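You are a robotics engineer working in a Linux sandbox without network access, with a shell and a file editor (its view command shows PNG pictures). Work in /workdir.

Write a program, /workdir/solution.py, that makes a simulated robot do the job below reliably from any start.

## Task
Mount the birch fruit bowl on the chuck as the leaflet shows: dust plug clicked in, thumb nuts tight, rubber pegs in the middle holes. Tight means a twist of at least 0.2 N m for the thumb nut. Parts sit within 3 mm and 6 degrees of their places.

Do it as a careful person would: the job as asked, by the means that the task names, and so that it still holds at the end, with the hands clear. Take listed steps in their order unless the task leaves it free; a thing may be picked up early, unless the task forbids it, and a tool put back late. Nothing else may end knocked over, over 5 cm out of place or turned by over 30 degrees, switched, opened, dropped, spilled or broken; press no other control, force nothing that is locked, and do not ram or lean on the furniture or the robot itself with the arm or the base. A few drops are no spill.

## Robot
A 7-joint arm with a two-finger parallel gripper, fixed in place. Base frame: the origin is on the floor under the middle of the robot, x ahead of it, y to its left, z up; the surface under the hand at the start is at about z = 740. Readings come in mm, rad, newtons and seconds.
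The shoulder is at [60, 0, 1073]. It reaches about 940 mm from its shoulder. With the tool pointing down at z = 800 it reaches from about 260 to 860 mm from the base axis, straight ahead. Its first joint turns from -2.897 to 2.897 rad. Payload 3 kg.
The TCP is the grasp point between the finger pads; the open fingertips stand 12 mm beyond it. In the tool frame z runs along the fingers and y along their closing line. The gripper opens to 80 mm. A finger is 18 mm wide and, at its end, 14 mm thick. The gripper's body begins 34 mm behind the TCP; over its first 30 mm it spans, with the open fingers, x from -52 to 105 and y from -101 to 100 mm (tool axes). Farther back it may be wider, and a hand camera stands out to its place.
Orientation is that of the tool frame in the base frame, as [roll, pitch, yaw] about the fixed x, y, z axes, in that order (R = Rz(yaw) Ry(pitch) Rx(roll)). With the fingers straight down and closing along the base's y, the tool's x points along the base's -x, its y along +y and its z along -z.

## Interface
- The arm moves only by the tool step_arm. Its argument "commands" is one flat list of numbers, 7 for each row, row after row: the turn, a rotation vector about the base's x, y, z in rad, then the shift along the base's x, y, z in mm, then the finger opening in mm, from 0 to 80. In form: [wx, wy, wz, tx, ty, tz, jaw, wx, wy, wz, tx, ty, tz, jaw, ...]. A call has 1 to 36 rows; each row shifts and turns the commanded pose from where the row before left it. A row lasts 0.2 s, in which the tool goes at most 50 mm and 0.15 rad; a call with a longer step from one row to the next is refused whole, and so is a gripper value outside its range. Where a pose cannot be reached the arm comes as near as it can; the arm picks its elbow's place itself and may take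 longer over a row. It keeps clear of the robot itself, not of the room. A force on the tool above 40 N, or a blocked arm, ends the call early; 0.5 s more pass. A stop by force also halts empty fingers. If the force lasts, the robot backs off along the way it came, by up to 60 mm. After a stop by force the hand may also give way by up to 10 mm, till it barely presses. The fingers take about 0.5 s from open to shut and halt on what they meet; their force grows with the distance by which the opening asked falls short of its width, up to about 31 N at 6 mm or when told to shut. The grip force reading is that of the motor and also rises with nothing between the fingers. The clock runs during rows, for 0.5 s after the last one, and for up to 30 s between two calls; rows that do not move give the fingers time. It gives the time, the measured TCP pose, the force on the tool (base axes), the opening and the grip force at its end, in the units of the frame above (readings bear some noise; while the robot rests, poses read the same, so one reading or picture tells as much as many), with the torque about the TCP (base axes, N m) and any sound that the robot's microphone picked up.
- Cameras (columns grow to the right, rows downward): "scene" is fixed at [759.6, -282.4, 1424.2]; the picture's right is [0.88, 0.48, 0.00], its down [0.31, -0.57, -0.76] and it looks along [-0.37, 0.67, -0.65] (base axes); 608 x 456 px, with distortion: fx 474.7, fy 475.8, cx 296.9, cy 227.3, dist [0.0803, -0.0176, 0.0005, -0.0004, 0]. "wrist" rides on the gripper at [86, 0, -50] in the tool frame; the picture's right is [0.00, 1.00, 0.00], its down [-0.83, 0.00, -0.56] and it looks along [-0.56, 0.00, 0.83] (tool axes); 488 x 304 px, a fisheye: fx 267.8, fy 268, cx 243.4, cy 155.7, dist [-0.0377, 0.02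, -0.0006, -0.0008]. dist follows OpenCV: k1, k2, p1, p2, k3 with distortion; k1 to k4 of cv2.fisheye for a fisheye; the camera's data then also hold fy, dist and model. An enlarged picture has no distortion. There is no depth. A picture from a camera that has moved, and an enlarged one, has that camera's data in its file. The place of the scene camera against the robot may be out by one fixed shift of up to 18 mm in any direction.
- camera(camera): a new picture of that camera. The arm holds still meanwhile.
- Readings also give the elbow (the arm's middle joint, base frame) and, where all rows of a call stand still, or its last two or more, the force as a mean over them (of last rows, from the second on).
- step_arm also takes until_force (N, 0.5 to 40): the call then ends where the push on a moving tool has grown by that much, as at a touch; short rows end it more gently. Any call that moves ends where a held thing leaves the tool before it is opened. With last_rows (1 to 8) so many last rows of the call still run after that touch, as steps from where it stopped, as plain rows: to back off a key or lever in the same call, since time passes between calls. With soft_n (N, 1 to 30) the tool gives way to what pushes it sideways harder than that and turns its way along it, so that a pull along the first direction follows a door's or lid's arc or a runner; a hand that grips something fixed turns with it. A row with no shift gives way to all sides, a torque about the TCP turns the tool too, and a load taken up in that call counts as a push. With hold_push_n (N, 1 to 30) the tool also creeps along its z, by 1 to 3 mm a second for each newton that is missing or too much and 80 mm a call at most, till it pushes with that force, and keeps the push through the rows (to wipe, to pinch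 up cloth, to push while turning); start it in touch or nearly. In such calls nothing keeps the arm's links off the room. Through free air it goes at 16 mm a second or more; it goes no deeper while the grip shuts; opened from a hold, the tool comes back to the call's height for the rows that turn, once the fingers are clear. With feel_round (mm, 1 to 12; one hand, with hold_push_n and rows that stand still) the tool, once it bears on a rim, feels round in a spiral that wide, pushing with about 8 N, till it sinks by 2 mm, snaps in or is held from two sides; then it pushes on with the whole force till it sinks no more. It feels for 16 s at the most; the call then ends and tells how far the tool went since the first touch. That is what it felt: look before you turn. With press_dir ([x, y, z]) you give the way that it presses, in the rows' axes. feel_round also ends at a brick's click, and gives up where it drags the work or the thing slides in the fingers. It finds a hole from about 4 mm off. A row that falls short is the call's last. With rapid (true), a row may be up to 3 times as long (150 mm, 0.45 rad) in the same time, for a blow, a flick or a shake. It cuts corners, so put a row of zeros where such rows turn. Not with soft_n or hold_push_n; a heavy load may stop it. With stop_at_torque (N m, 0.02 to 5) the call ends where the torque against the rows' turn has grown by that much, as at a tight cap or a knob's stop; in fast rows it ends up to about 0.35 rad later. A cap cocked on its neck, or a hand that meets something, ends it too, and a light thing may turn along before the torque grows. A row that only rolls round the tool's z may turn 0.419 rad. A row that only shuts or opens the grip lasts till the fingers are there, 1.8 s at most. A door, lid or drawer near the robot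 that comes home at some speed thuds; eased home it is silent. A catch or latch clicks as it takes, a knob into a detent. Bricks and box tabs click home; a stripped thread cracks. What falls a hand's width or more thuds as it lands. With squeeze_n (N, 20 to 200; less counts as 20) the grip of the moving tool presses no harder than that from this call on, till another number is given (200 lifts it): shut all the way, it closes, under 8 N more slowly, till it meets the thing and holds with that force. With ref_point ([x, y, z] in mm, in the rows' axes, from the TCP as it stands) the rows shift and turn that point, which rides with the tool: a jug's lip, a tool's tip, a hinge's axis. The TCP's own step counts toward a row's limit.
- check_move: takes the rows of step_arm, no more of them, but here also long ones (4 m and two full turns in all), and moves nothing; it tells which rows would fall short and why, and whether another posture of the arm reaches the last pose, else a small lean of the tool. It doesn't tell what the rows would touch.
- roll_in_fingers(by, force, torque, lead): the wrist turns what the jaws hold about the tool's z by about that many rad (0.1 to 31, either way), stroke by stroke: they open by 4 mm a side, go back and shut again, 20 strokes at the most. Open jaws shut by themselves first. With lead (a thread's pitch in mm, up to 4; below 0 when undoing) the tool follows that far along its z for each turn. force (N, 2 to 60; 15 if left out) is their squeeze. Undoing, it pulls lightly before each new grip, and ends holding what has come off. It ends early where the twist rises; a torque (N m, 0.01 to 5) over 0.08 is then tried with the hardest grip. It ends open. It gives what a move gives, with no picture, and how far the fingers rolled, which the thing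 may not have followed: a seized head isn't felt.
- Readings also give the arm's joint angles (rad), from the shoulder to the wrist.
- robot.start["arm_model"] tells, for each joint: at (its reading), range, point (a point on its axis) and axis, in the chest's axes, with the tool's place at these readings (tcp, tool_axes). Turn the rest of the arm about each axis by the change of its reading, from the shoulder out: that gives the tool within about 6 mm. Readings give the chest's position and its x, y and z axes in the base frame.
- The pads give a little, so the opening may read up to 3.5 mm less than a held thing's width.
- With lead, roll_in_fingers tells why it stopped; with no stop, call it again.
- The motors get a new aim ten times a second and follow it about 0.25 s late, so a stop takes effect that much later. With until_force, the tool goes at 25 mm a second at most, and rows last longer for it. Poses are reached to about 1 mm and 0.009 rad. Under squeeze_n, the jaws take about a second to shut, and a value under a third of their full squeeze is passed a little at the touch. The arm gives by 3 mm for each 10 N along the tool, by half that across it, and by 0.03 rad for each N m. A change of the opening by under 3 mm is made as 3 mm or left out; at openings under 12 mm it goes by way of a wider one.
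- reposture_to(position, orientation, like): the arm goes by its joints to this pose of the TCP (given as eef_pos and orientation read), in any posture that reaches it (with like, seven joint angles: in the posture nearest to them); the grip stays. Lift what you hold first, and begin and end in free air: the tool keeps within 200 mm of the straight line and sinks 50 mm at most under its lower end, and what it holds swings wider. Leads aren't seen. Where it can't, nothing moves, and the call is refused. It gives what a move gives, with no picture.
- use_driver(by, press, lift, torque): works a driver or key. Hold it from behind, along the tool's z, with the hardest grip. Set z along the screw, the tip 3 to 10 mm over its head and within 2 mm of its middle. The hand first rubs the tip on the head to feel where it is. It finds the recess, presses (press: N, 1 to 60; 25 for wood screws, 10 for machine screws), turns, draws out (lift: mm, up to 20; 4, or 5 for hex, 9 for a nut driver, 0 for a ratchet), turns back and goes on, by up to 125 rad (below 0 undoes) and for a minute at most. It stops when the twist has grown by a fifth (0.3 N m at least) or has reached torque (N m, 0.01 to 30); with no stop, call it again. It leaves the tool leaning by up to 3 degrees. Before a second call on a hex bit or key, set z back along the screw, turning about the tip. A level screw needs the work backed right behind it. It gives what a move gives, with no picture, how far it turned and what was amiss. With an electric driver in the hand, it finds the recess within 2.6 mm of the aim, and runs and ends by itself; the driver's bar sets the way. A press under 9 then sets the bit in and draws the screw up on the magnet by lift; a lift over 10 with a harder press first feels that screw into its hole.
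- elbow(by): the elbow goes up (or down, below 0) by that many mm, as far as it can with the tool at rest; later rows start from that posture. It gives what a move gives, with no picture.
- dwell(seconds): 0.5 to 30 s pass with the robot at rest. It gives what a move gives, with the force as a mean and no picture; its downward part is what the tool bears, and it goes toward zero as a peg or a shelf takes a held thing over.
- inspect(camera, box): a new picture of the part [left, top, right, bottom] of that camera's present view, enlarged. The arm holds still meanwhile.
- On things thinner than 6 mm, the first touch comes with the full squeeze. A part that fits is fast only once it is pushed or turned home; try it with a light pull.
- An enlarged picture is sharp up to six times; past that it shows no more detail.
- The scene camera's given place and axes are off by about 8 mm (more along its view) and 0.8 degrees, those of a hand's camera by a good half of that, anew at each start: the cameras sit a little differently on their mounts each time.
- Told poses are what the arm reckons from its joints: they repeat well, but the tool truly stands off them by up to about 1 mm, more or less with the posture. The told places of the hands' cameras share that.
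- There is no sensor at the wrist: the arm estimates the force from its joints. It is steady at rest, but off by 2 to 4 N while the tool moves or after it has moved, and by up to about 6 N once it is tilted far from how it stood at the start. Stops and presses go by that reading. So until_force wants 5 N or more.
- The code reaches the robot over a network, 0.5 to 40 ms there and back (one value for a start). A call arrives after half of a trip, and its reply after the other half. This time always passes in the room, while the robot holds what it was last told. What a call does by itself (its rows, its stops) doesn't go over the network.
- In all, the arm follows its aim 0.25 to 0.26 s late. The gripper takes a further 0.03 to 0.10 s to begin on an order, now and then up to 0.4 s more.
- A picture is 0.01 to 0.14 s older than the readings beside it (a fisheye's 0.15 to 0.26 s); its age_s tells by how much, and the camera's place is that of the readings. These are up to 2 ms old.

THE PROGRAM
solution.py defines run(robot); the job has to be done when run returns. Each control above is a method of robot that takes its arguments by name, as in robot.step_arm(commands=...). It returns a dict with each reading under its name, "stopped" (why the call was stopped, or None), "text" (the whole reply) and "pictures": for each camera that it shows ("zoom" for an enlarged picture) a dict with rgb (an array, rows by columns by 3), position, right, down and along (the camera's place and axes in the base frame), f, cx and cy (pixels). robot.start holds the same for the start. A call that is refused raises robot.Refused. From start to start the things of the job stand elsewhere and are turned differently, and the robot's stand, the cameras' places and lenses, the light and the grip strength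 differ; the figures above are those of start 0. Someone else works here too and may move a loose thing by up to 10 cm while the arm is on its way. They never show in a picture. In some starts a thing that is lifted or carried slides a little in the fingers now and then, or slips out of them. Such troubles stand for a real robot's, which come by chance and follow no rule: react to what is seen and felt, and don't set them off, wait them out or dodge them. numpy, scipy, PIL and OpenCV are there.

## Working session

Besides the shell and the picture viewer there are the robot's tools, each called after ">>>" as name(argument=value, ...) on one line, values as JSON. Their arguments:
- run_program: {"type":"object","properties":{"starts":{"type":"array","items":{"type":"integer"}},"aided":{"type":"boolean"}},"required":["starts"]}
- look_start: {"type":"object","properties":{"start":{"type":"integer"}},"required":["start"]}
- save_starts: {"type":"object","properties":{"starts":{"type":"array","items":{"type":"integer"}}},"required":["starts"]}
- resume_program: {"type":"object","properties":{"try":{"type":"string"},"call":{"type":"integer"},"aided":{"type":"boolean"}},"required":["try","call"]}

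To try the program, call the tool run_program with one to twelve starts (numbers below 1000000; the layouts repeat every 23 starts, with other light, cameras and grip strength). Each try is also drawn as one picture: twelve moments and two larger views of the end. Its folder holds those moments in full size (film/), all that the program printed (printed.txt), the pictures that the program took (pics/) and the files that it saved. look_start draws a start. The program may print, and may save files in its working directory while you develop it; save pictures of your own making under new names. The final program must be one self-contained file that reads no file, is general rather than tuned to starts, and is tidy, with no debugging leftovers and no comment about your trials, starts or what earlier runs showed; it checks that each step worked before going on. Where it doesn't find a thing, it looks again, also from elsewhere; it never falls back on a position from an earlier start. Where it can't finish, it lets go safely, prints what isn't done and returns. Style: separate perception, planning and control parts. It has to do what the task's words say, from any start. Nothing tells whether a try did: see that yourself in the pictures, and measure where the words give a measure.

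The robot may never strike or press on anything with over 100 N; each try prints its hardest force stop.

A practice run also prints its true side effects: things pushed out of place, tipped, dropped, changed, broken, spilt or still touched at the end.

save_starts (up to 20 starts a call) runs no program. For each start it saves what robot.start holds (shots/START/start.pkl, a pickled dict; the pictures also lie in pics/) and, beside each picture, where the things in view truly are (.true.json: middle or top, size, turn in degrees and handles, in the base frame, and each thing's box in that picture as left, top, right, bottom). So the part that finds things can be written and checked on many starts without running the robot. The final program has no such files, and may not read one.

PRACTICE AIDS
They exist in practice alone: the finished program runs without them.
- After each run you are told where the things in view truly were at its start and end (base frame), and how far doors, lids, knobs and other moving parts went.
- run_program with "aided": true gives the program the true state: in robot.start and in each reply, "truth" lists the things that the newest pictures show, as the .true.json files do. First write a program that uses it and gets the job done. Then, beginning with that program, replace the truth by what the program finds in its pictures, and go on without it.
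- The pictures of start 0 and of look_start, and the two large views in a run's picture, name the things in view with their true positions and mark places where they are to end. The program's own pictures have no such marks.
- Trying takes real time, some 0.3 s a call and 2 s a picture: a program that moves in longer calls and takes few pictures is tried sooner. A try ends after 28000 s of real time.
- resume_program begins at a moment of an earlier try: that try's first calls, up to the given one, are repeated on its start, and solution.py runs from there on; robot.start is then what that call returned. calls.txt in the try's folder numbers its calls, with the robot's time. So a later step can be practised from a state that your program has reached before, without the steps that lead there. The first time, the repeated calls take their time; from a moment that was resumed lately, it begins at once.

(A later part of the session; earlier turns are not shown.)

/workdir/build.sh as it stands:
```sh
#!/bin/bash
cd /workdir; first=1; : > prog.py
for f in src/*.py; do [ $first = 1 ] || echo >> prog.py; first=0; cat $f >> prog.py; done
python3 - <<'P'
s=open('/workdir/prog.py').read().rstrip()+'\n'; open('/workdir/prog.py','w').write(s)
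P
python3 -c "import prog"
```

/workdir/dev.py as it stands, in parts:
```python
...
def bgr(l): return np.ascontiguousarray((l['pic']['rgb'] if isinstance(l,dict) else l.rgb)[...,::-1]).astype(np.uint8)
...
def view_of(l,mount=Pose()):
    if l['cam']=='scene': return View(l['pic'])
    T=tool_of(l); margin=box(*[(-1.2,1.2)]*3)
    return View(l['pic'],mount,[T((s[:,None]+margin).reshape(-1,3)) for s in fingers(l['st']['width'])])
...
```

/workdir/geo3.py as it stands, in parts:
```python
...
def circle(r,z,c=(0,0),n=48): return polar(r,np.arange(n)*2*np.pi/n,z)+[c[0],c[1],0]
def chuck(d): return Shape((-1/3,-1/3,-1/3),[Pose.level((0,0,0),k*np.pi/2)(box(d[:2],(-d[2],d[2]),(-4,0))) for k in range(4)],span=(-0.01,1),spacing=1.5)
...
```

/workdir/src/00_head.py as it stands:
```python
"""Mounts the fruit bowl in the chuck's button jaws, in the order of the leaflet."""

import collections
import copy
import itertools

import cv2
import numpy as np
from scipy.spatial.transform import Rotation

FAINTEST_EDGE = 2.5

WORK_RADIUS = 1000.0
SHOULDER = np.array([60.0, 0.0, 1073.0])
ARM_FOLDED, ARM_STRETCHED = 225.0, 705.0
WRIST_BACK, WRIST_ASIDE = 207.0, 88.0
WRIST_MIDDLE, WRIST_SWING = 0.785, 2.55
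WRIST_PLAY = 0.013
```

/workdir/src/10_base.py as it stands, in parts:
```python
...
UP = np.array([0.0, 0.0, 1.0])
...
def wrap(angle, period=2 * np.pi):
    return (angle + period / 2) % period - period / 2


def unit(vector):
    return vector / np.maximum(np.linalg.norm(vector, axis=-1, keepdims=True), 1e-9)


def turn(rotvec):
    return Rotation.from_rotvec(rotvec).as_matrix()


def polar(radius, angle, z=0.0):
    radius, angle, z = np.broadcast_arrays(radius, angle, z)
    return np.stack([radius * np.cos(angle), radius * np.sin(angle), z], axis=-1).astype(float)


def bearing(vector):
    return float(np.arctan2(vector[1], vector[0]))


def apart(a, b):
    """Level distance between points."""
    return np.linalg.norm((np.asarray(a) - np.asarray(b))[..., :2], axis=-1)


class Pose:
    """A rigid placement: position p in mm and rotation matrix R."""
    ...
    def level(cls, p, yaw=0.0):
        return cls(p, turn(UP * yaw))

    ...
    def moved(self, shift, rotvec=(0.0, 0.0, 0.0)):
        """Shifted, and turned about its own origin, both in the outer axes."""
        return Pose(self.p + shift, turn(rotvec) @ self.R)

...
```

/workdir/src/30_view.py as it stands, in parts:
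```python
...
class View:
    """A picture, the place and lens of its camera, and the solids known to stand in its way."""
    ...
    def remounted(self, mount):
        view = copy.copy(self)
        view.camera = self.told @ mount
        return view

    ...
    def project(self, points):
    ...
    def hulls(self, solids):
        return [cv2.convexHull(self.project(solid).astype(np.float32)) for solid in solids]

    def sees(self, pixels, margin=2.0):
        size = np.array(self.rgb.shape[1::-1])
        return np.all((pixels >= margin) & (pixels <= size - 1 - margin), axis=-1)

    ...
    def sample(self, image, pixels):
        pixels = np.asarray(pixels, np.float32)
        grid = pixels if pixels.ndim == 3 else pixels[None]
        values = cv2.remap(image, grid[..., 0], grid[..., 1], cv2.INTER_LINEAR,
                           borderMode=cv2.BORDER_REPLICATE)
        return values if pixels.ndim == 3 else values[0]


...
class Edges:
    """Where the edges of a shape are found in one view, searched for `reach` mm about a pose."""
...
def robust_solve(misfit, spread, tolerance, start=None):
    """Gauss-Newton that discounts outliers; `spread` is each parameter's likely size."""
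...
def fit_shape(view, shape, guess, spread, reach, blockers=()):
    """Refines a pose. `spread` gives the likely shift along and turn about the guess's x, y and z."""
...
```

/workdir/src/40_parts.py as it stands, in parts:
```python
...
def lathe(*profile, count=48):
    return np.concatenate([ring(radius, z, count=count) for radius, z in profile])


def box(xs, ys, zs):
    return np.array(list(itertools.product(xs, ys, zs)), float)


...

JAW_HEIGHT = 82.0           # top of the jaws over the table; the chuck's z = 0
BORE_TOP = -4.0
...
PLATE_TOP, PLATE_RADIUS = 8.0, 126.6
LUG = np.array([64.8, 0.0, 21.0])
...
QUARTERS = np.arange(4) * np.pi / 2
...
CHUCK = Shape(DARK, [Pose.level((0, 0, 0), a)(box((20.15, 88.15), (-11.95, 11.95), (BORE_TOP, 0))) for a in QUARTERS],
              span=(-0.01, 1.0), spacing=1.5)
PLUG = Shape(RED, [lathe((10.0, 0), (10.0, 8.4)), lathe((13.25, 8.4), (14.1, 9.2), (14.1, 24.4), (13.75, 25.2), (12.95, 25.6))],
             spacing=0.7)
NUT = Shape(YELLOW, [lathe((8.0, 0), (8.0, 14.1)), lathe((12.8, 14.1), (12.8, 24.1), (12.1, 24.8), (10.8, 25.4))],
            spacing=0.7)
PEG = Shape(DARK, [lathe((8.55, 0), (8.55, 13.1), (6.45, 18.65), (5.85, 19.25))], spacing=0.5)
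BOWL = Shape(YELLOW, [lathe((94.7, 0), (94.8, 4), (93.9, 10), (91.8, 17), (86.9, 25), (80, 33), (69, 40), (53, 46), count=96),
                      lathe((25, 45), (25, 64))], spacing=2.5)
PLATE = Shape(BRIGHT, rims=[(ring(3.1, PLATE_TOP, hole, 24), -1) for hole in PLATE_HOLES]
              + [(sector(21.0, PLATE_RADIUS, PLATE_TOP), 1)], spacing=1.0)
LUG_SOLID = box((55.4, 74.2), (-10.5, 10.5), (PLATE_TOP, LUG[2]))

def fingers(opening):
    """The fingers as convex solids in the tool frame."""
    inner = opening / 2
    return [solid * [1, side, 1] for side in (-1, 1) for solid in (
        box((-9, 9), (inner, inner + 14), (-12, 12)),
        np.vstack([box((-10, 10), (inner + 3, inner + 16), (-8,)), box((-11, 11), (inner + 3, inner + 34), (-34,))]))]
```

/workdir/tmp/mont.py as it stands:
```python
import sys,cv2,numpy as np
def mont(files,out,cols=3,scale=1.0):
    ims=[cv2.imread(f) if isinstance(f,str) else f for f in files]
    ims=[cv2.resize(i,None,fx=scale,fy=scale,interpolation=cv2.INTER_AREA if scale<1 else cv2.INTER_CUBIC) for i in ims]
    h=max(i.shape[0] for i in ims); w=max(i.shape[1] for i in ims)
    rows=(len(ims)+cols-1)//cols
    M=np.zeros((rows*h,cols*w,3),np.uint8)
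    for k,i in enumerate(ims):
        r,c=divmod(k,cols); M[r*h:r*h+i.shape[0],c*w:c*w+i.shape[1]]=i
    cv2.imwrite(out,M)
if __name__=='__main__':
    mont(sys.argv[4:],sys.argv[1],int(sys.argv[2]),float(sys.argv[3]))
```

View /workdir/tmp/m.png

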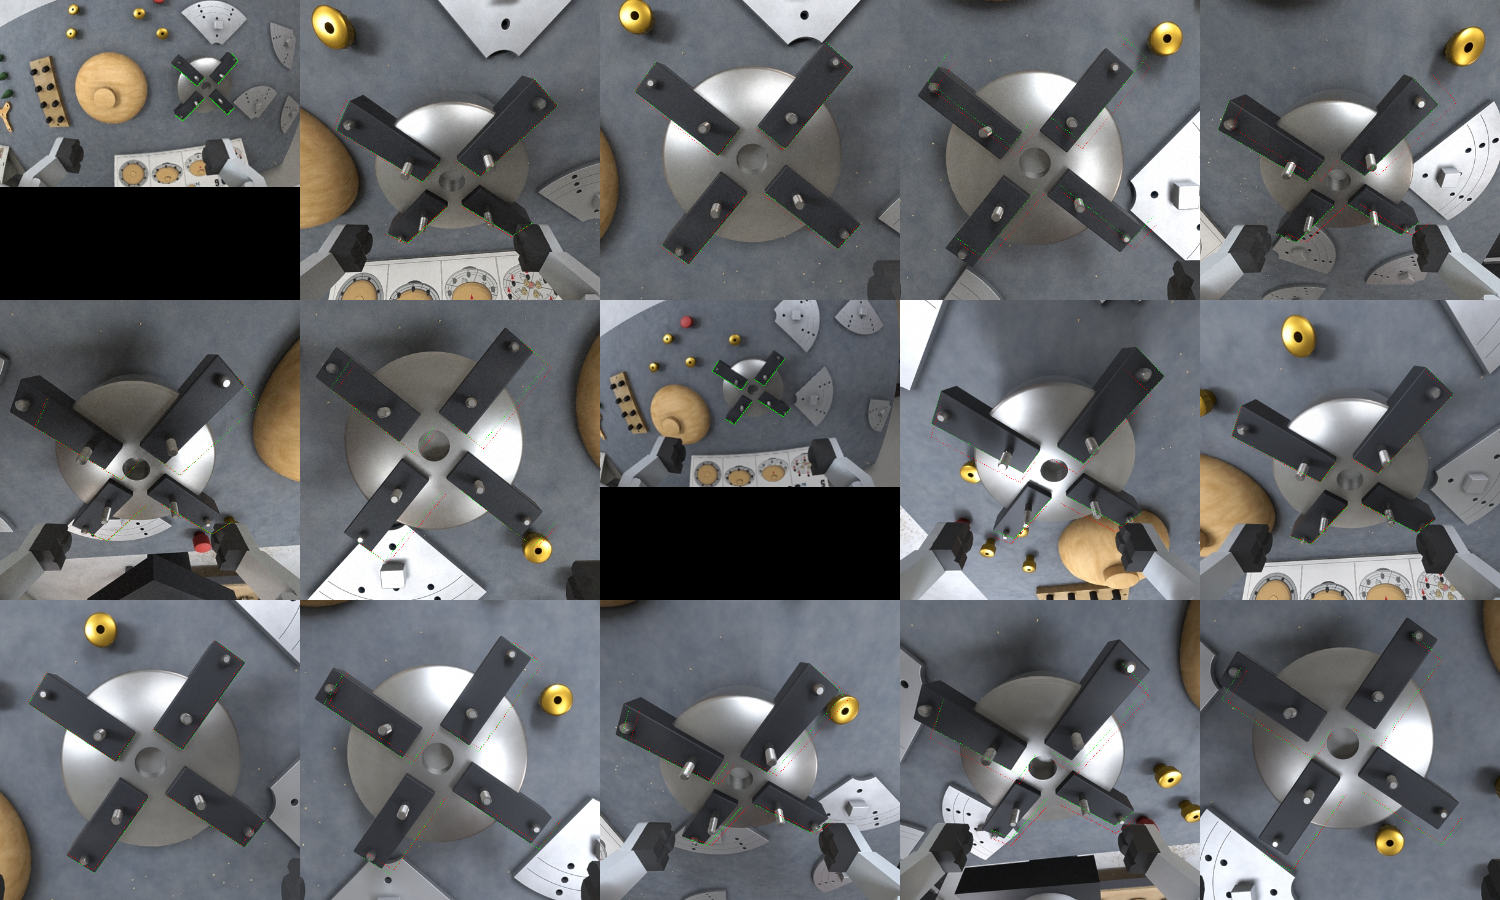

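```bash
cd /workdir && cat > src/45_find.py <<'E'
# ============================================================================
# Perception: finding things
# ============================================================================

class PlanView:
    """A picture redrawn as if seen from straight above, true for things at one height."""

    def __init__(self, view, height, scale, blockers=(), about=SHOULDER, radius=WORK_RADIUS):
        def shows(points):
            steep = unit(view.camera.p - points)[..., 2] > 0.4
            return view.sees(view.project(points)) & steep & (apart(points, about) < radius)

        coarse = lattice(np.arange(-radius, radius, 20.0)) + [about[0], about[1], height]
        shown = np.vstack([coarse[shows(coarse)], coarse[0, :1] if not shows(coarse).any() else coarse[0, :0]])
        self.origin, self.scale = shown.min(axis=0) - [20.0, 20.0, 0.0], scale
        points = self.origin + lattice(*(np.arange(0.0, span + 40.0, scale) for span in np.ptp(shown, axis=0)[:2]))
        pixels = view.project(points)
        self.valid = shows(points) & (view.sample(view.unblocked(blockers), pixels) > 0.99)
        self.rgb = view.sample(view.rgb, pixels)

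    def shade(self):
        return np.log(self.rgb.mean(axis=-1) + 12)

    def mean_over(self, image, stencil):
        """The image's mean under the stencil, wherever at least a third of that is in view; else NaN."""
        stencil = np.float32(stencil) / stencil.sum()
        total, share = (cv2.filter2D(np.float32(layer), -1, stencil, borderType=cv2.BORDER_CONSTANT)
                        for layer in (image * self.valid, self.valid))
        return np.where(share > 0.33, total / np.maximum(share, 0.33), np.nan)

    def contrast(self, image, inside, outside):
        return np.nan_to_num(self.mean_over(image, inside) - self.mean_over(image, outside))

    def stencil_points(self, radius):
        count = np.ceil(radius / self.scale)
        return lattice(np.arange(-count, count + 1) * self.scale)

    def peaks(self, scores, least, spacing, count):
        """The highest peaks in a stack of score maps, each as (place, index of its map)."""
        best, which = np.max(scores, axis=0), np.argmax(scores, axis=0)
        found = []
        while len(found) < count and best.max() > least:
            row, column = np.unravel_index(best.argmax(), best.shape)
            found.append((self.origin + [column * self.scale, row * self.scale, 0.0], which[row, column]))
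            cv2.circle(best, (int(column), int(row)), int(spacing / self.scale), 0.0, -1)
        return found


def find_chuck(view, height, **region):
    """Fits of the chuck at the places that show a dark cross of its size, the best first."""
    plan = PlanView(view, height, 3.0, **region)
    grid, shade = plan.stencil_points(100.0), plan.shade()
    yaws, scores = np.radians(np.arange(0, 90, 5)), []
    for yaw in yaws:
        arms = []
        for angle in QUARTERS:
            along, across, _ = np.moveaxis(grid @ turn(UP * (yaw + angle)), -1, 0)
            span = (along > 28) & (along < 86)
            arms.append(plan.contrast(shade, span & (abs(abs(across) - 20) < 7), span & (abs(across) < 11)))
        scores.append(np.clip(arms, -0.3, 0.6).mean(axis=0) + np.clip(np.min(arms, axis=0), -0.3, 0.3))
    fits = [fit_shape(view, CHUCK, Pose.level(place, yaws[index]), [8, 8, 8, 0, 0, 0.1], 6.0)
            for place, index in plan.peaks(scores, 0.15, 40.0, 5)]
    return sorted((fit for fit in fits if fit.shown > 0.6), key=lambda fit: -fit.support)


def calibrate(views, chuck):
    """The hand camera's error of mounting and the chuck's pose that best explain views from several sides."""
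    edges = []
    for view in views:
        for fit in find_chuck(view, chuck.p[2], about=chuck.p, radius=150.0)[:1]:
            guess = Pose.level(fit.pose.p, chuck.yaw + wrap(fit.pose.yaw - chuck.yaw, np.pi / 2))
            fit = fit_shape(view, CHUCK, guess, [5, 5, 5, 0.015, 0.015, 0.02], 2.0)
            if fit.support > 0.6:
                edges.append(Edges(view, CHUCK, fit.pose, 0.8))
    if len(edges) < 5:
        return None

    def unpack(x):
        return Pose(x[:3], turn(x[3:6])), chuck.moved(x[6:9], UP * x[9])

    def misfit(x):
        mount, pose = unpack(x)
        return np.concatenate([found.misfit(pose, found.view.remounted(mount)) for found in edges])

    x = None
    for tolerance in (15.0, 3.0, 0.8):
        x = robust_solve(misfit, [5, 5, 5, 0.015, 0.015, 0.015, 20, 20, 20, 0.1], tolerance, x)
    return unpack(x) if np.median(np.abs(misfit(x))) < 0.8 else None


def plate_guesses(view, height, blockers, **region):
    """Poses at which the picture shows a light sector of a plate's size."""
    plan = PlanView(view, height + PLATE_TOP, 3.0, blockers, **region)
    grid, shade = plan.stencil_points(108.0), plan.shade()
    yaws, scores = np.radians(np.arange(0, 360, 10)), []
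    for yaw in yaws:
        x, y, _ = np.moveaxis(grid @ turn(UP * yaw) + LUG, -1, 0)
        depths = np.array([(x - y) / np.sqrt(2) - 1, (x + y) / np.sqrt(2) - 1, PLATE_RADIUS - np.hypot(x, y)])
        sides = []
        for side in range(3):
            beside = (np.delete(depths, side, axis=0).min(axis=0) > 8) & (np.hypot(x, y) > 25)
            sides.append(plan.contrast(shade, beside & (abs(depths[side] - 7) < 5), beside & (abs(depths[side] + 7) < 5)))
        scores.append(np.tanh(np.array(sides) / 0.3).mean(axis=0))
    return [Pose.level(place - UP * PLATE_TOP, yaws[index]) @ Pose(-LUG * [1, 1, 0])
            for place, index in plan.peaks(scores, 0.25, 40.0, 6)]


def round_guesses(view, kind, height, blockers, **region):
    """Poses at which the picture shows a patch of the kind's colour and size."""
    plan = PlanView(view, height + kind.waist, max(1.5, kind.radius / 25), blockers, **region)
    distance = np.linalg.norm(plan.stencil_points(1.8 * kind.radius), axis=-1) / kind.radius
    score = plan.contrast(kind.colour(plan), distance < 0.9, (distance > 1.2) & (distance < 1.8))
    return [Pose(place - UP * kind.waist) for place, _ in plan.peaks([score], 0.3, 2 * kind.radius, 2 * kind.count + 2)]


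def refit(view, kind, guess, reach, blockers=()):
    """Fits a part that stands level at the guess's height."""
    if kind is PLATES:
        return fit_shape(view, PLATE, guess, [reach, reach, 0, 0, 0, reach / 60], reach, [*blockers, guess(LUG_SOLID)])
    return fit_shape(view, kind.shape, guess, [reach, reach, 0, 0, 0, 0], reach, blockers)


def find_parts(view, kind, table, blockers=(), **region):
    """Fits of the upright parts of one kind that the picture shows."""
    height = table + kind.stands_on
    guesses = (plate_guesses(view, height, blockers, **region) if kind is PLATES
               else round_guesses(view, kind, height, blockers, **region))
    fits = [refit(view, kind, guess, np.clip(kind.radius / 3, 4.0, 9.0), blockers) for guess in guesses]
    return [fit for fit in fits if fit.support > 0.6 and fit.shown > 0.5]
E
python - <<'E'
s=open('src/10_base.py').read()
s=s.replace('''def bearing(''','''def lattice(xs, ys=None):
    """A level grid of points, indexed by row (y) and column (x)."""
    return np.stack(np.broadcast_arrays(xs[None], (xs if ys is None else ys)[:, None], 0.0), axis=-1)


def bearing(''')
open('src/10_base.py','w').write(s)
s=open('src/30_view.py').read()
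s=s.replace('''    def sees(self''','''    def unblocked(self, blockers=()):
        """An image that is 1 where no known solid stands in the way."""
        free = np.ones(self.rgb.shape[:2], np.float32)
        for hull in self.hulls([*self.blockers, *blockers]):
            cv2.fillConvexPoly(free, hull.astype(np.int32), 0.0)
        return free

    def sees(self''')
open('src/30_view.py','w').write(s)
s=open('src/40_parts.py').read()
s=s.replace('''

def fingers(''','''

def tint(hues, least_saturation):
    """A test for warm colours; a hue of 0 is red and of 1 yellow."""
    def test(plan):
        red, green, blue = np.moveaxis(plan.rgb, -1, 0)
        hue = (green - blue) / np.maximum(red - blue, 1.0)
        return (red - blue > least_saturation * red + 5) & (hue > hues[0]) & (hue < hues[1])
    return test


def black(plan):
    shade = plan.shade()
    return (shade < np.nan_to_num(plan.mean_over(shade, np.ones((41, 41)))) - 0.45) & ~tint((-1, 2), 0.4)(plan)


@dataclasses.dataclass(eq=False)
class Kind:
    name: str
    count: int
    shape: Shape
    colour: object
    radius: float
    waist: float
    stands_on: float = 0.0


PLUGS = Kind("dust plug", 1, PLUG, tint((-0.5, 0.22), 0.35), 14.1, 20.0)
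PLATES = Kind("jaw plate", 4, PLATE, None, 60.0, PLATE_TOP)
NUTS = Kind("thumb nut", 4, NUT, tint((0.45, 1.0), 0.58), 12.8, 19.0)
PEGS = Kind("rubber peg", 8, PEG, black, 8.5, 10.0, 15.0)
BOWLS = Kind("fruit bowl", 1, BOWL, tint((0.35, 0.9), 0.25), 94.0, 15.0)
KINDS = (PLUGS, PLATES, NUTS, PEGS, BOWLS)


def fingers(''')
open('src/40_parts.py','w').write(s)
s=open('src/00_head.py').read()
s=s.replace("import copy\n","import copy\nimport dataclasses\n")
open('src/00_head.py','w').write(s)
E
./build.sh; cat > t_cal.py <<'E'
from dev import *
import glob,time
for k in range(12):
    s=pickle.load(open(f'shots/{k}/start.pkl','rb')); print(k,[(f.pose.p.round().tolist(),round(f.support,2)) for f in find_chuck(View(s['pictures']['scene']),822)][:2],end=' ')
print()
for r in sorted(glob.glob('runs/01[67]*')):
    L=pickle.load(open(r+'/log.pkl','rb'))
    if len(L)<3: continue
    t=time.time(); F=find_chuck(view_of(L[1]),822); C=F[0].pose; C.p[2]=822
    m,C=calibrate([view_of(l) for l in L if l['tag']=='chuck'],C); print(r,round(F[0].support,2),m.p,Rotation.from_matrix(m.R).as_rotvec()*1000,C.p,round(C.yaw,4),round(time.time()-t,1))
E
python t_cal.py
cat > t_det.py <<'E'
from dev import *
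import glob,time,sys
def true_parts(L):
    T={}
    for l in L:
        for t in l['truth'] or []:
            c=np.array(t['centre'],float)
            if 'plate' in t['name']: c=c-polar(71,np.radians(t['yaw']))
            T[(t['name'].split()[-1],*np.round(c[:2]/10))]=(t['name'].split()[-1],c)
    return list(T.values())
if __name__=='__main__':
  for r in sorted(glob.glob('runs/01[67]*')):
    L=pickle.load(open(r+'/log.pkl','rb')); T=true_parts(L); L=[l for l in L if l['tag']=='survey']
    if not L: continue
    m=Pose(*L[0]['extra']['mount']); C=Pose.level(*L[0]['extra']['chuck']); t0=time.time(); print(r)
    bl=[C(lathe((60,-82),(60,-4)))]+[C(Pose.level((0,0,0),a)(box((0,89),(-13,13),(-22,0)))) for a in QUARTERS]
    for kind in KINDS:
        F=[f for l in L for f in find_parts(view_of(l,m),kind,740,bl)]
        tt=[c for n,c in T if n in kind.name]; out=[]
        for c in tt:
            near=[f for f in F if apart(f.pose.p,c)<10]; out.append(f"{len(near)}:{max([f.support for f in near],default=0):.2f}/{max([apart(f.pose.p,c) for f in near],default=0):.1f}")
        print('  ',kind.name[-4:],' '.join(out),'| extra',[(f.pose.p[:2].round().astype(int).tolist(),round(f.support,2)) for f in F if all(apart(f.pose.p,c)>=10 for c in tt)][:7])
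    print('   t',round(time.time()-t0,1))
E
python t_det.py
```

```text
0 [([449.0, 426.0, 822.0], 0.81), ([769.0, 580.0, 825.0], 0.52)] 1 [([489.0, 377.0, 823.0], 0.83), ([927.0, 414.0, 823.0], 0.44)] 2 [([384.0, 493.0, 825.0], 0.82), ([-143.0, 762.0, 822.0], 0.35)] 3 [([403.0, 463.0, 818.0], 0.93), ([822.0, -39.0, 822.0], 0.56)] 4 [([556.0, -34.0, 823.0], 0.91), ([966.0, 26.0, 824.0], 0.35)] 5 [([445.0, 380.0, 823.0], 0.88), ([836.0, 440.0, 818.0], 0.55)] 6 [([521.0, 23.0, 819.0], 1.0), ([498.0, -716.0, 821.0], 0.55)] 7 [([530.0, 488.0, 821.0], 0.85), ([-141.0, 712.0, 822.0], 0.36)] 8 [([460.0, 433.0, 829.0], 0.86), ([631.0, 749.0, 825.0], 0.24)] 9 [([511.0, 453.0, 822.0], 0.89), ([1002.0, -89.0, 821.0], 0.52)] 10 [([504.0, -101.0, 822.0], 0.74), ([977.0, 116.0, 823.0], 0.49)] 11 [([344.0, 461.0, 821.0], 0.91), ([201.0, 39.0, 824.0], 0.34)] 
runs/016_start23 0.98 [-0.11 -0.27  4.89] [-6.18  2.94 -0.97] [423.67 452.89 821.22] 0.0054 3.9
runs/016_start24 1.0 [ 0.26 -0.69  8.73] [-5.54  3.47 -4.31] [494.57 381.67 821.19] 0.0068 3.9
runs/017_start26 0.95 [5.22 4.28 1.64] [-2.46 -0.81  7.15] [423.08 452.37 822.47] -0.0092 3.6
runs/017_start27 0.97 [3.67 2.6  0.92] [-4.77  4.85  1.93] [571.12 -30.4  821.63] 0.7816 3.0
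runs/017_start29 0.99 [ 1.27 -0.42  4.79] [ 2.2   7.8  -1.84] [519.06  20.15 821.29] 0.7913 2.9
runs/017_start30 1.0 [-1.39  2.61  7.6 ] [-0.7   8.37 -0.09] [530.47 488.33 822.  ] 0.0042 3.3
runs/017_start33 1.0 [2.83 5.35 4.73] [ 1.81 -5.39  1.85] [519.79 -79.93 821.98] 0.7765 3.1
runs/017_start34 0.97 [ 0.49 -2.09 -9.13] [-7.89 -1.35  3.11] [352.6  452.72 821.8 ] -0.0007 3.8
runs/016_start23
   plug 4:0.99/2.0 | extra []
   late 4:1.00/3.3 6:1.00/3.5 3:1.00/4.8 4:1.00/4.8 | extra []
    nut 2:0.71/3.1 2:0.75/2.9 | extra [([518, 184], 0.7), ([563, 125], 0.66), ([561, 126], 0.69), ([516, 185], 0.6)]
    peg 4:0.99/1.7 5:1.00/1.8 4:1.00/2.2 4:0.97/1.6 4:0.97/2.5 4:0.99/2.0 4:1.00/3.3 4:1.00/2.4 | extra [([-105, 483], 1.0), ([394, 221], 0.68), ([1010, -153], 0.73), ([731, -45], 0.65), ([1053, -116], 0.75), ([804, 43], 0.65), ([-141, 621], 0.66)]
   bowl 6:1.00/3.2 | extra []
   t 25.5
runs/016_start24
   plug 4:1.00/2.8 | extra []
   late 4:1.00/4.4 6:1.00/4.3 4:1.00/5.6 5:1.00/5.7 | extra []
    nut 5:0.71/3.3 2:0.71/4.4 | extra [([503, 73], 0.67), ([563, 56], 0.7), ([561, 54], 0.82)]
    peg 4:1.00/2.7 5:0.77/3.4 4:0.79/3.9 2:0.74/2.4 4:0.85/3.9 3:0.77/2.9 3:0.82/5.5 3:0.93/3.0 | extra [([1029, -245], 0.84), ([794, -113], 0.78), ([700, 712], 0.62), ([711, 721], 0.68), ([803, 496], 0.65), ([-154, 663], 0.65), ([-226, 527], 0.64)]
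   bowl 6:1.00/3.2 | extra []
   t 24.4
runs/017_start27
   plug 3:0.93/2.9 | extra []
   late 3:1.00/1.4 6:1.00/2.1 4:1.00/3.2 3:1.00/1.1 | extra []
    nut 1:0.71/1.6 2:0.70/2.4 | extra [([461, -258], 0.65), ([377, -273], 0.73)]
    peg 4:1.00/3.1 4:1.00/2.2 4:1.00/2.4 4:0.95/2.8 4:0.96/3.0 4:0.91/2.4 3:0.95/2.6 4:0.93/3.6 | extra [([1043, 41], 0.7), ([958, 53], 0.71), ([966, 55], 0.7), ([548, -611], 0.69), ([980, 5], 0.67), ([216, 573], 0.66), ([825, 103], 0.68)]
   bowl 6:1.00/3.0 | extra []
   t 23.1
runs/017_start29
   plug 0:0.00/0.0 | extra []
   late 2:1.00/2.0 6:1.00/4.6 4:1.00/2.9 5:1.00/2.9 | extra []
    nut 2:0.69/3.9 3:0.74/3.4 | extra [([384, -129], 0.67), ([316, -207], 0.7), ([384, -124], 0.67), ([315, -206], 0.71), ([886, -141], 0.75), ([911, -86], 0.68), ([895, -304], 0.6)]
    peg 3:1.00/2.1 3:1.00/2.1 4:1.00/2.6 4:1.00/2.7 4:1.00/2.4 4:1.00/2.7 4:1.00/3.0 4:1.00/2.4 | extra [([644, 498], 0.73), ([454, -838], 0.61), ([373, -565], 0.65), ([504, -797], 0.71), ([451, -797], 0.8), ([445, -821], 0.82), ([500, -821], 0.65)]
   bowl 6:1.00/3.7 | extra []
   t 22.8
runs/017_start30
   plug 4:0.95/3.7 | extra []
   late 6:1.00/6.2 4:1.00/3.7 3:1.00/9.3 4:1.00/8.0 | extra []
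    nut 5:0.83/2.8 5:0.83/6.0 | extra [([576, 270], 0.61), ([688, 88], 0.85), ([573, 271], 0.6), ([684, 90], 0.69), ([572, 274], 0.69), ([684, 89], 0.84), ([576, 269], 0.78)]
    peg 4:1.00/4.5 4:1.00/6.5 4:1.00/4.1 5:1.00/5.9 2:1.00/2.1 2:1.00/2.5 2:1.00/2.1 2:1.00/2.5 | extra [([668, 105], 0.63), ([549, 74], 0.67), ([565, 647], 0.66), ([821, -8], 0.61), ([48, 993], 0.66), ([701, 745], 0.63), ([712, 754], 0.67)]
   bowl 6:1.00/5.3 | extra []
   t 21.9
runs/017_start34
   plug 3:0.91/2.1 | extra []
   late 4:1.00/2.3 7:1.00/3.0 2:1.00/2.5 5:1.00/1.7 | extra []
    nut 2:0.70/2.6 2:0.76/2.5 | extra [([441, 161], 0.77), ([464, 102], 0.76)]
    peg 3:0.88/2.0 3:0.74/2.0 4:0.90/2.5 4:0.78/2.4 4:0.91/2.1 4:0.80/1.9 4:0.93/2.4 4:0.85/1.6 | extra [([925, -139], 0.9), ([921, -141], 0.93), ([574, 659], 0.74), ([510, 890], 0.65), ([594, 623], 0.68), ([-321, 701], 0.61), ([-472, 822], 0.96)]
   bowl 5:1.00/2.2 | extra []
   t 23.4
```

```bash
cd /workdir && python - <<'E'
s=open('src/45_find.py').read()
s=s.replace('''    def shade(self):''','''    def tint(self, hues, least_saturation):
        """Where the colour is warm; a hue of 0 is red and of 1 yellow."""
        red, green, blue = np.moveaxis(self.rgb, -1, 0)
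        hue = (green - blue) / np.maximum(red - blue, 1.0)
        return 1.0 * ((red - blue > least_saturation * red + 5) & (hue > hues[0]) & (hue < hues[1]))

    def black(self):
        shade = self.shade()
        return (shade < np.nan_to_num(self.mean_over(shade, np.ones((41, 41)))) - 0.45) * (1 - self.tint((-1, 2), 0.4))

    def shade(self):''')
s=s.replace('''        shown = np.vstack([coarse[shows(coarse)], coarse[0, :1] if not shows(coarse).any() else coarse[0, :0]])
''','''        shown = coarse[shows(coarse)] if shows(coarse).any() else coarse[0, :1]
''')
s=s.replace("fit.support > 0.6 and fit.shown > 0.5]","fit.support > 0.45 and fit.shown > 0.5]")
s=s.replace("2 * kind.count + 2)]","kind.count + 4)]").replace("plan.peaks([score], 0.3,","plan.peaks([score], 0.35,")
s+='''

def triangulate(first, second):
    """The points in space of the features that two undistorted pictures share."""
    sift, rays, descriptors = cv2.SIFT_create(), [], []
    for view in (first, second):
        grey = np.uint8(view.rgb.mean(axis=-1))
        keys, described = sift.detectAndCompute(grey, np.uint8(view.unblocked()))
        if len(keys) < 2:
            return np.zeros((0, 3))
        flat = (np.array([key.pt for key in keys]) - view.centre) / view.focal
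        rays.append(unit(np.column_stack([flat, np.ones(len(flat))])) @ view.camera.R.T)
        descriptors.append(described)
    points = []
    for best, rival in cv2.BFMatcher().knnMatch(*descriptors, k=2):
        lines = np.column_stack([rays[0][best.queryIdx], -rays[1][best.trainIdx]])
        baseline = second.camera.p - first.camera.p
        depths = np.linalg.lstsq(lines, baseline, rcond=None)[0]
        if best.distance < 0.85 * rival.distance and np.linalg.norm(lines @ depths - baseline) < 4.0:
            points.append(first.camera.p + depths[0] * lines[:, 0])
    return np.reshape(points, (-1, 3))


def find_leaflet(views, table):
    """The corners of the printed board that leans behind the chuck, or None."""
    points = np.vstack([triangulate(*pair) for pair in itertools.combinations(views, 2)])
    points = points[(points[:, 2] > table + 15) & (apart(points, SHOULDER) < 1300)]
    if len(points) < 20:
        return None
    trios = points[np.random.default_rng(0).integers(len(points), size=(600, 3))]
    normals = unit(np.cross(trios[:, 1] - trios[:, 0], trios[:, 2] - trios[:, 0]))
    on_plane = np.abs(np.einsum("tk,tpk->tp", normals, points - trios[:, :1])) < 4.0
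    on_plane[(np.abs(normals[:, 2]) > 0.85) | (np.linalg.norm(normals, axis=1) < 0.5)] = False
    points = points[on_plane[on_plane.sum(axis=1).argmax()]]
    if len(points) < 20:
        return None
    middle = points.mean(axis=0)
    normal = np.linalg.svd(points - middle, full_matrices=False)[2][2]
    across = unit(np.cross(UP, normal))
    slope = np.cross(normal, across)
    sides = np.percentile((points - middle) @ across, [1, 99]) + [-LEAFLET_BORDER, LEAFLET_BORDER]
    foot = (table - middle[2]) / slope[2]
    return middle + box(sides, (foot, foot + LEAFLET_HEIGHT), (0.0,))[:, :2] @ [across, slope]


def find_clutter(views, table, about):
    """Points above the table that look coloured in every picture that shows them, and in two at least."""
    points = np.concatenate([lattice(np.arange(-BENCH_RADIUS, BENCH_RADIUS, 8.0)).reshape(-1, 3) + [*about[:2], table + height]
                             for height in np.arange(12.0, 130.0, 10.0)])
    votes = np.zeros(len(points))
    for view in views:
        pixels = view.project(points)
        seen = view.sees(pixels)
        spread = np.ptp(view.rgb / np.median(view.rgb, axis=(0, 1)), axis=-1)
        coloured = cv2.dilate(np.uint8(spread > 0.3 * view.rgb.mean(axis=-1) / np.median(view.rgb) + 0.03), np.ones((3, 3)))
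        columns, rows = np.where(seen[:, None], pixels, 0).round().astype(int).T
        seen &= view.unblocked()[rows, columns] > 0
        votes += seen
        kept = ~seen | (coloured[rows, columns] > 0)
        points, votes = points[kept], votes[kept]
    return points[votes >= 2]
'''
open('src/45_find.py','w').write(s)
s=open('src/40_parts.py').read()
i=s.index("def tint("); j=s.index("@dataclasses")
s=s[:i]+s[j:]
s=s.replace("tint((-0.5, 0.22), 0.35)","lambda plan: plan.tint((-0.5, 0.22), 0.35)").replace("tint((0.45, 1.0), 0.58)","lambda plan: plan.tint((0.45, 1.0), 0.58)")
s=s.replace("PEG, black,","PEG, lambda plan: 0.33 * (plan.black() - plan.tint(*WOOD)),").replace("tint((0.35, 0.9), 0.25)","lambda plan: plan.tint(*WOOD)")
s=s.replace("JAW_HEIGHT =","WOOD = ((0.35, 0.9), 0.25)\n\nLEAFLET_HEIGHT, LEAFLET_BORDER = 310.0, 35.0\nJAW_HEIGHT =",1)
open('src/40_parts.py','w').write(s)
s=open('src/00_head.py').read()
s=s.replace("WORK_RADIUS = 1000.0","WORK_RADIUS = 1000.0\nBENCH_RADIUS = 620.0")
open('src/00_head.py','w').write(s)
E
./build.sh; cat > t_obs.py <<'E'
from dev import *
import glob,time
ims=[]
for r in sorted(glob.glob('runs/01[67]*')):
    L=pickle.load(open(r+'/log.pkl','rb'))
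    S=[l for l in L if l['tag']=='survey']
    if not S: continue
    C=Pose.level(*S[0]['extra']['chuck'])
    m,C=calibrate([view_of(l) for l in L if l['tag'] in('chuck','survey','first')],C); print(r,m.p,Rotation.from_matrix(m.R).as_rotvec()*1000,C.p,round(C.yaw,4))
    t=time.time(); B=find_leaflet([view_of(l,m) for l in L if l['tag']=='leaflet'],740); t1=time.time()
    n=unit(np.cross(B[1]-B[0],B[2]-B[0])); print('   leaflet w',apart(B[0],B[2]).round(),'lean',np.degrees(np.arcsin(abs(n[2]))).round(1),'az',np.degrees(bearing(B[2]-B[0])).round(1),'dist',abs(np.cross(unit(B[2]-B[0]),C.p-B[0])[2]).round())
    V=[view_of(l,m) for l in S]; P=find_clutter(V,740,C.p); print('   clutter',len(P),round(t1-t,1),round(time.time()-t1,1))
    im=np.zeros((420,420,3),np.uint8); px=lambda p:((p[...,:2]-C.p[:2])/3+210).astype(int)
    for p in P[np.argsort(P[:,2])]:
        h=p[2]-740; cv2.circle(im,tuple(px(p).tolist()),1,(0,160,0) if h<35 else (0,255,255) if h<60 else (0,128,255) if h<85 else (0,0,255),-1)
    cv2.polylines(im,[px(B[[0,1,3,2]]).astype(np.int32)],True,(255,255,255)); cv2.circle(im,(210,210),42,(255,128,0))
    ims.append(im[::-1].copy())
    v=V[4]; j=bgr(v).copy(); e=np.concatenate([np.linspace(B[a],B[b],30) for a,b in((0,1),(1,3),(3,2),(2,0))]); cv2.polylines(j,[v.project(e).astype(np.int32)],True,(0,255,0)); ims.append(cv2.resize(j,(420,262)))
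mont(ims,'tmp/m.png',4)
E
python t_obs.py
```

```text
runs/016_start23 [-0.11 -1.4   5.63] [-10.54   2.77   2.58] [423.63 452.93 820.41] 0.0019
   leaflet w 464.0 lean 29.8 az -43.0 dist 238.0
   clutter 8350 0.1 0.3
runs/016_start24 [ 0.82 -1.87  9.31] [-10.06   0.72   2.83] [494.55 381.63 820.22] -0.001
   leaflet w 432.0 lean 29.4 az -46.2 dist 230.0
   clutter 7800 0.1 0.2
runs/017_start27 [3.5  0.48 2.25] [-13.3    6.27   2.07] [571.   -30.4  820.04] 0.7816
   leaflet w 433.0 lean 29.5 az -94.8 dist 244.0
   clutter 5236 0.1 0.2
runs/017_start29 [ 1.57 -0.82  4.77] [0.16 6.56 3.96] [519.03  20.17 821.1 ] 0.7845
   leaflet w 459.0 lean 29.9 az -100.5 dist 201.0
   clutter 5564 0.1 0.2
runs/017_start30 [-1.65  1.96  7.64] [-2.99  9.68  6.42] [530.49 488.31 821.47] -0.0026
   leaflet w 378.0 lean 29.3 az -38.2 dist 155.0
   clutter 7365 0.1 0.3
runs/017_start34 [ 0.38 -2.79 -8.42] [-10.15  -0.68   2.15] [352.64 452.71 821.16] 0.0002
   leaflet w 454.0 lean 29.9 az 130.1 dist 246.0
   clutter 10156 0.1 0.2
```

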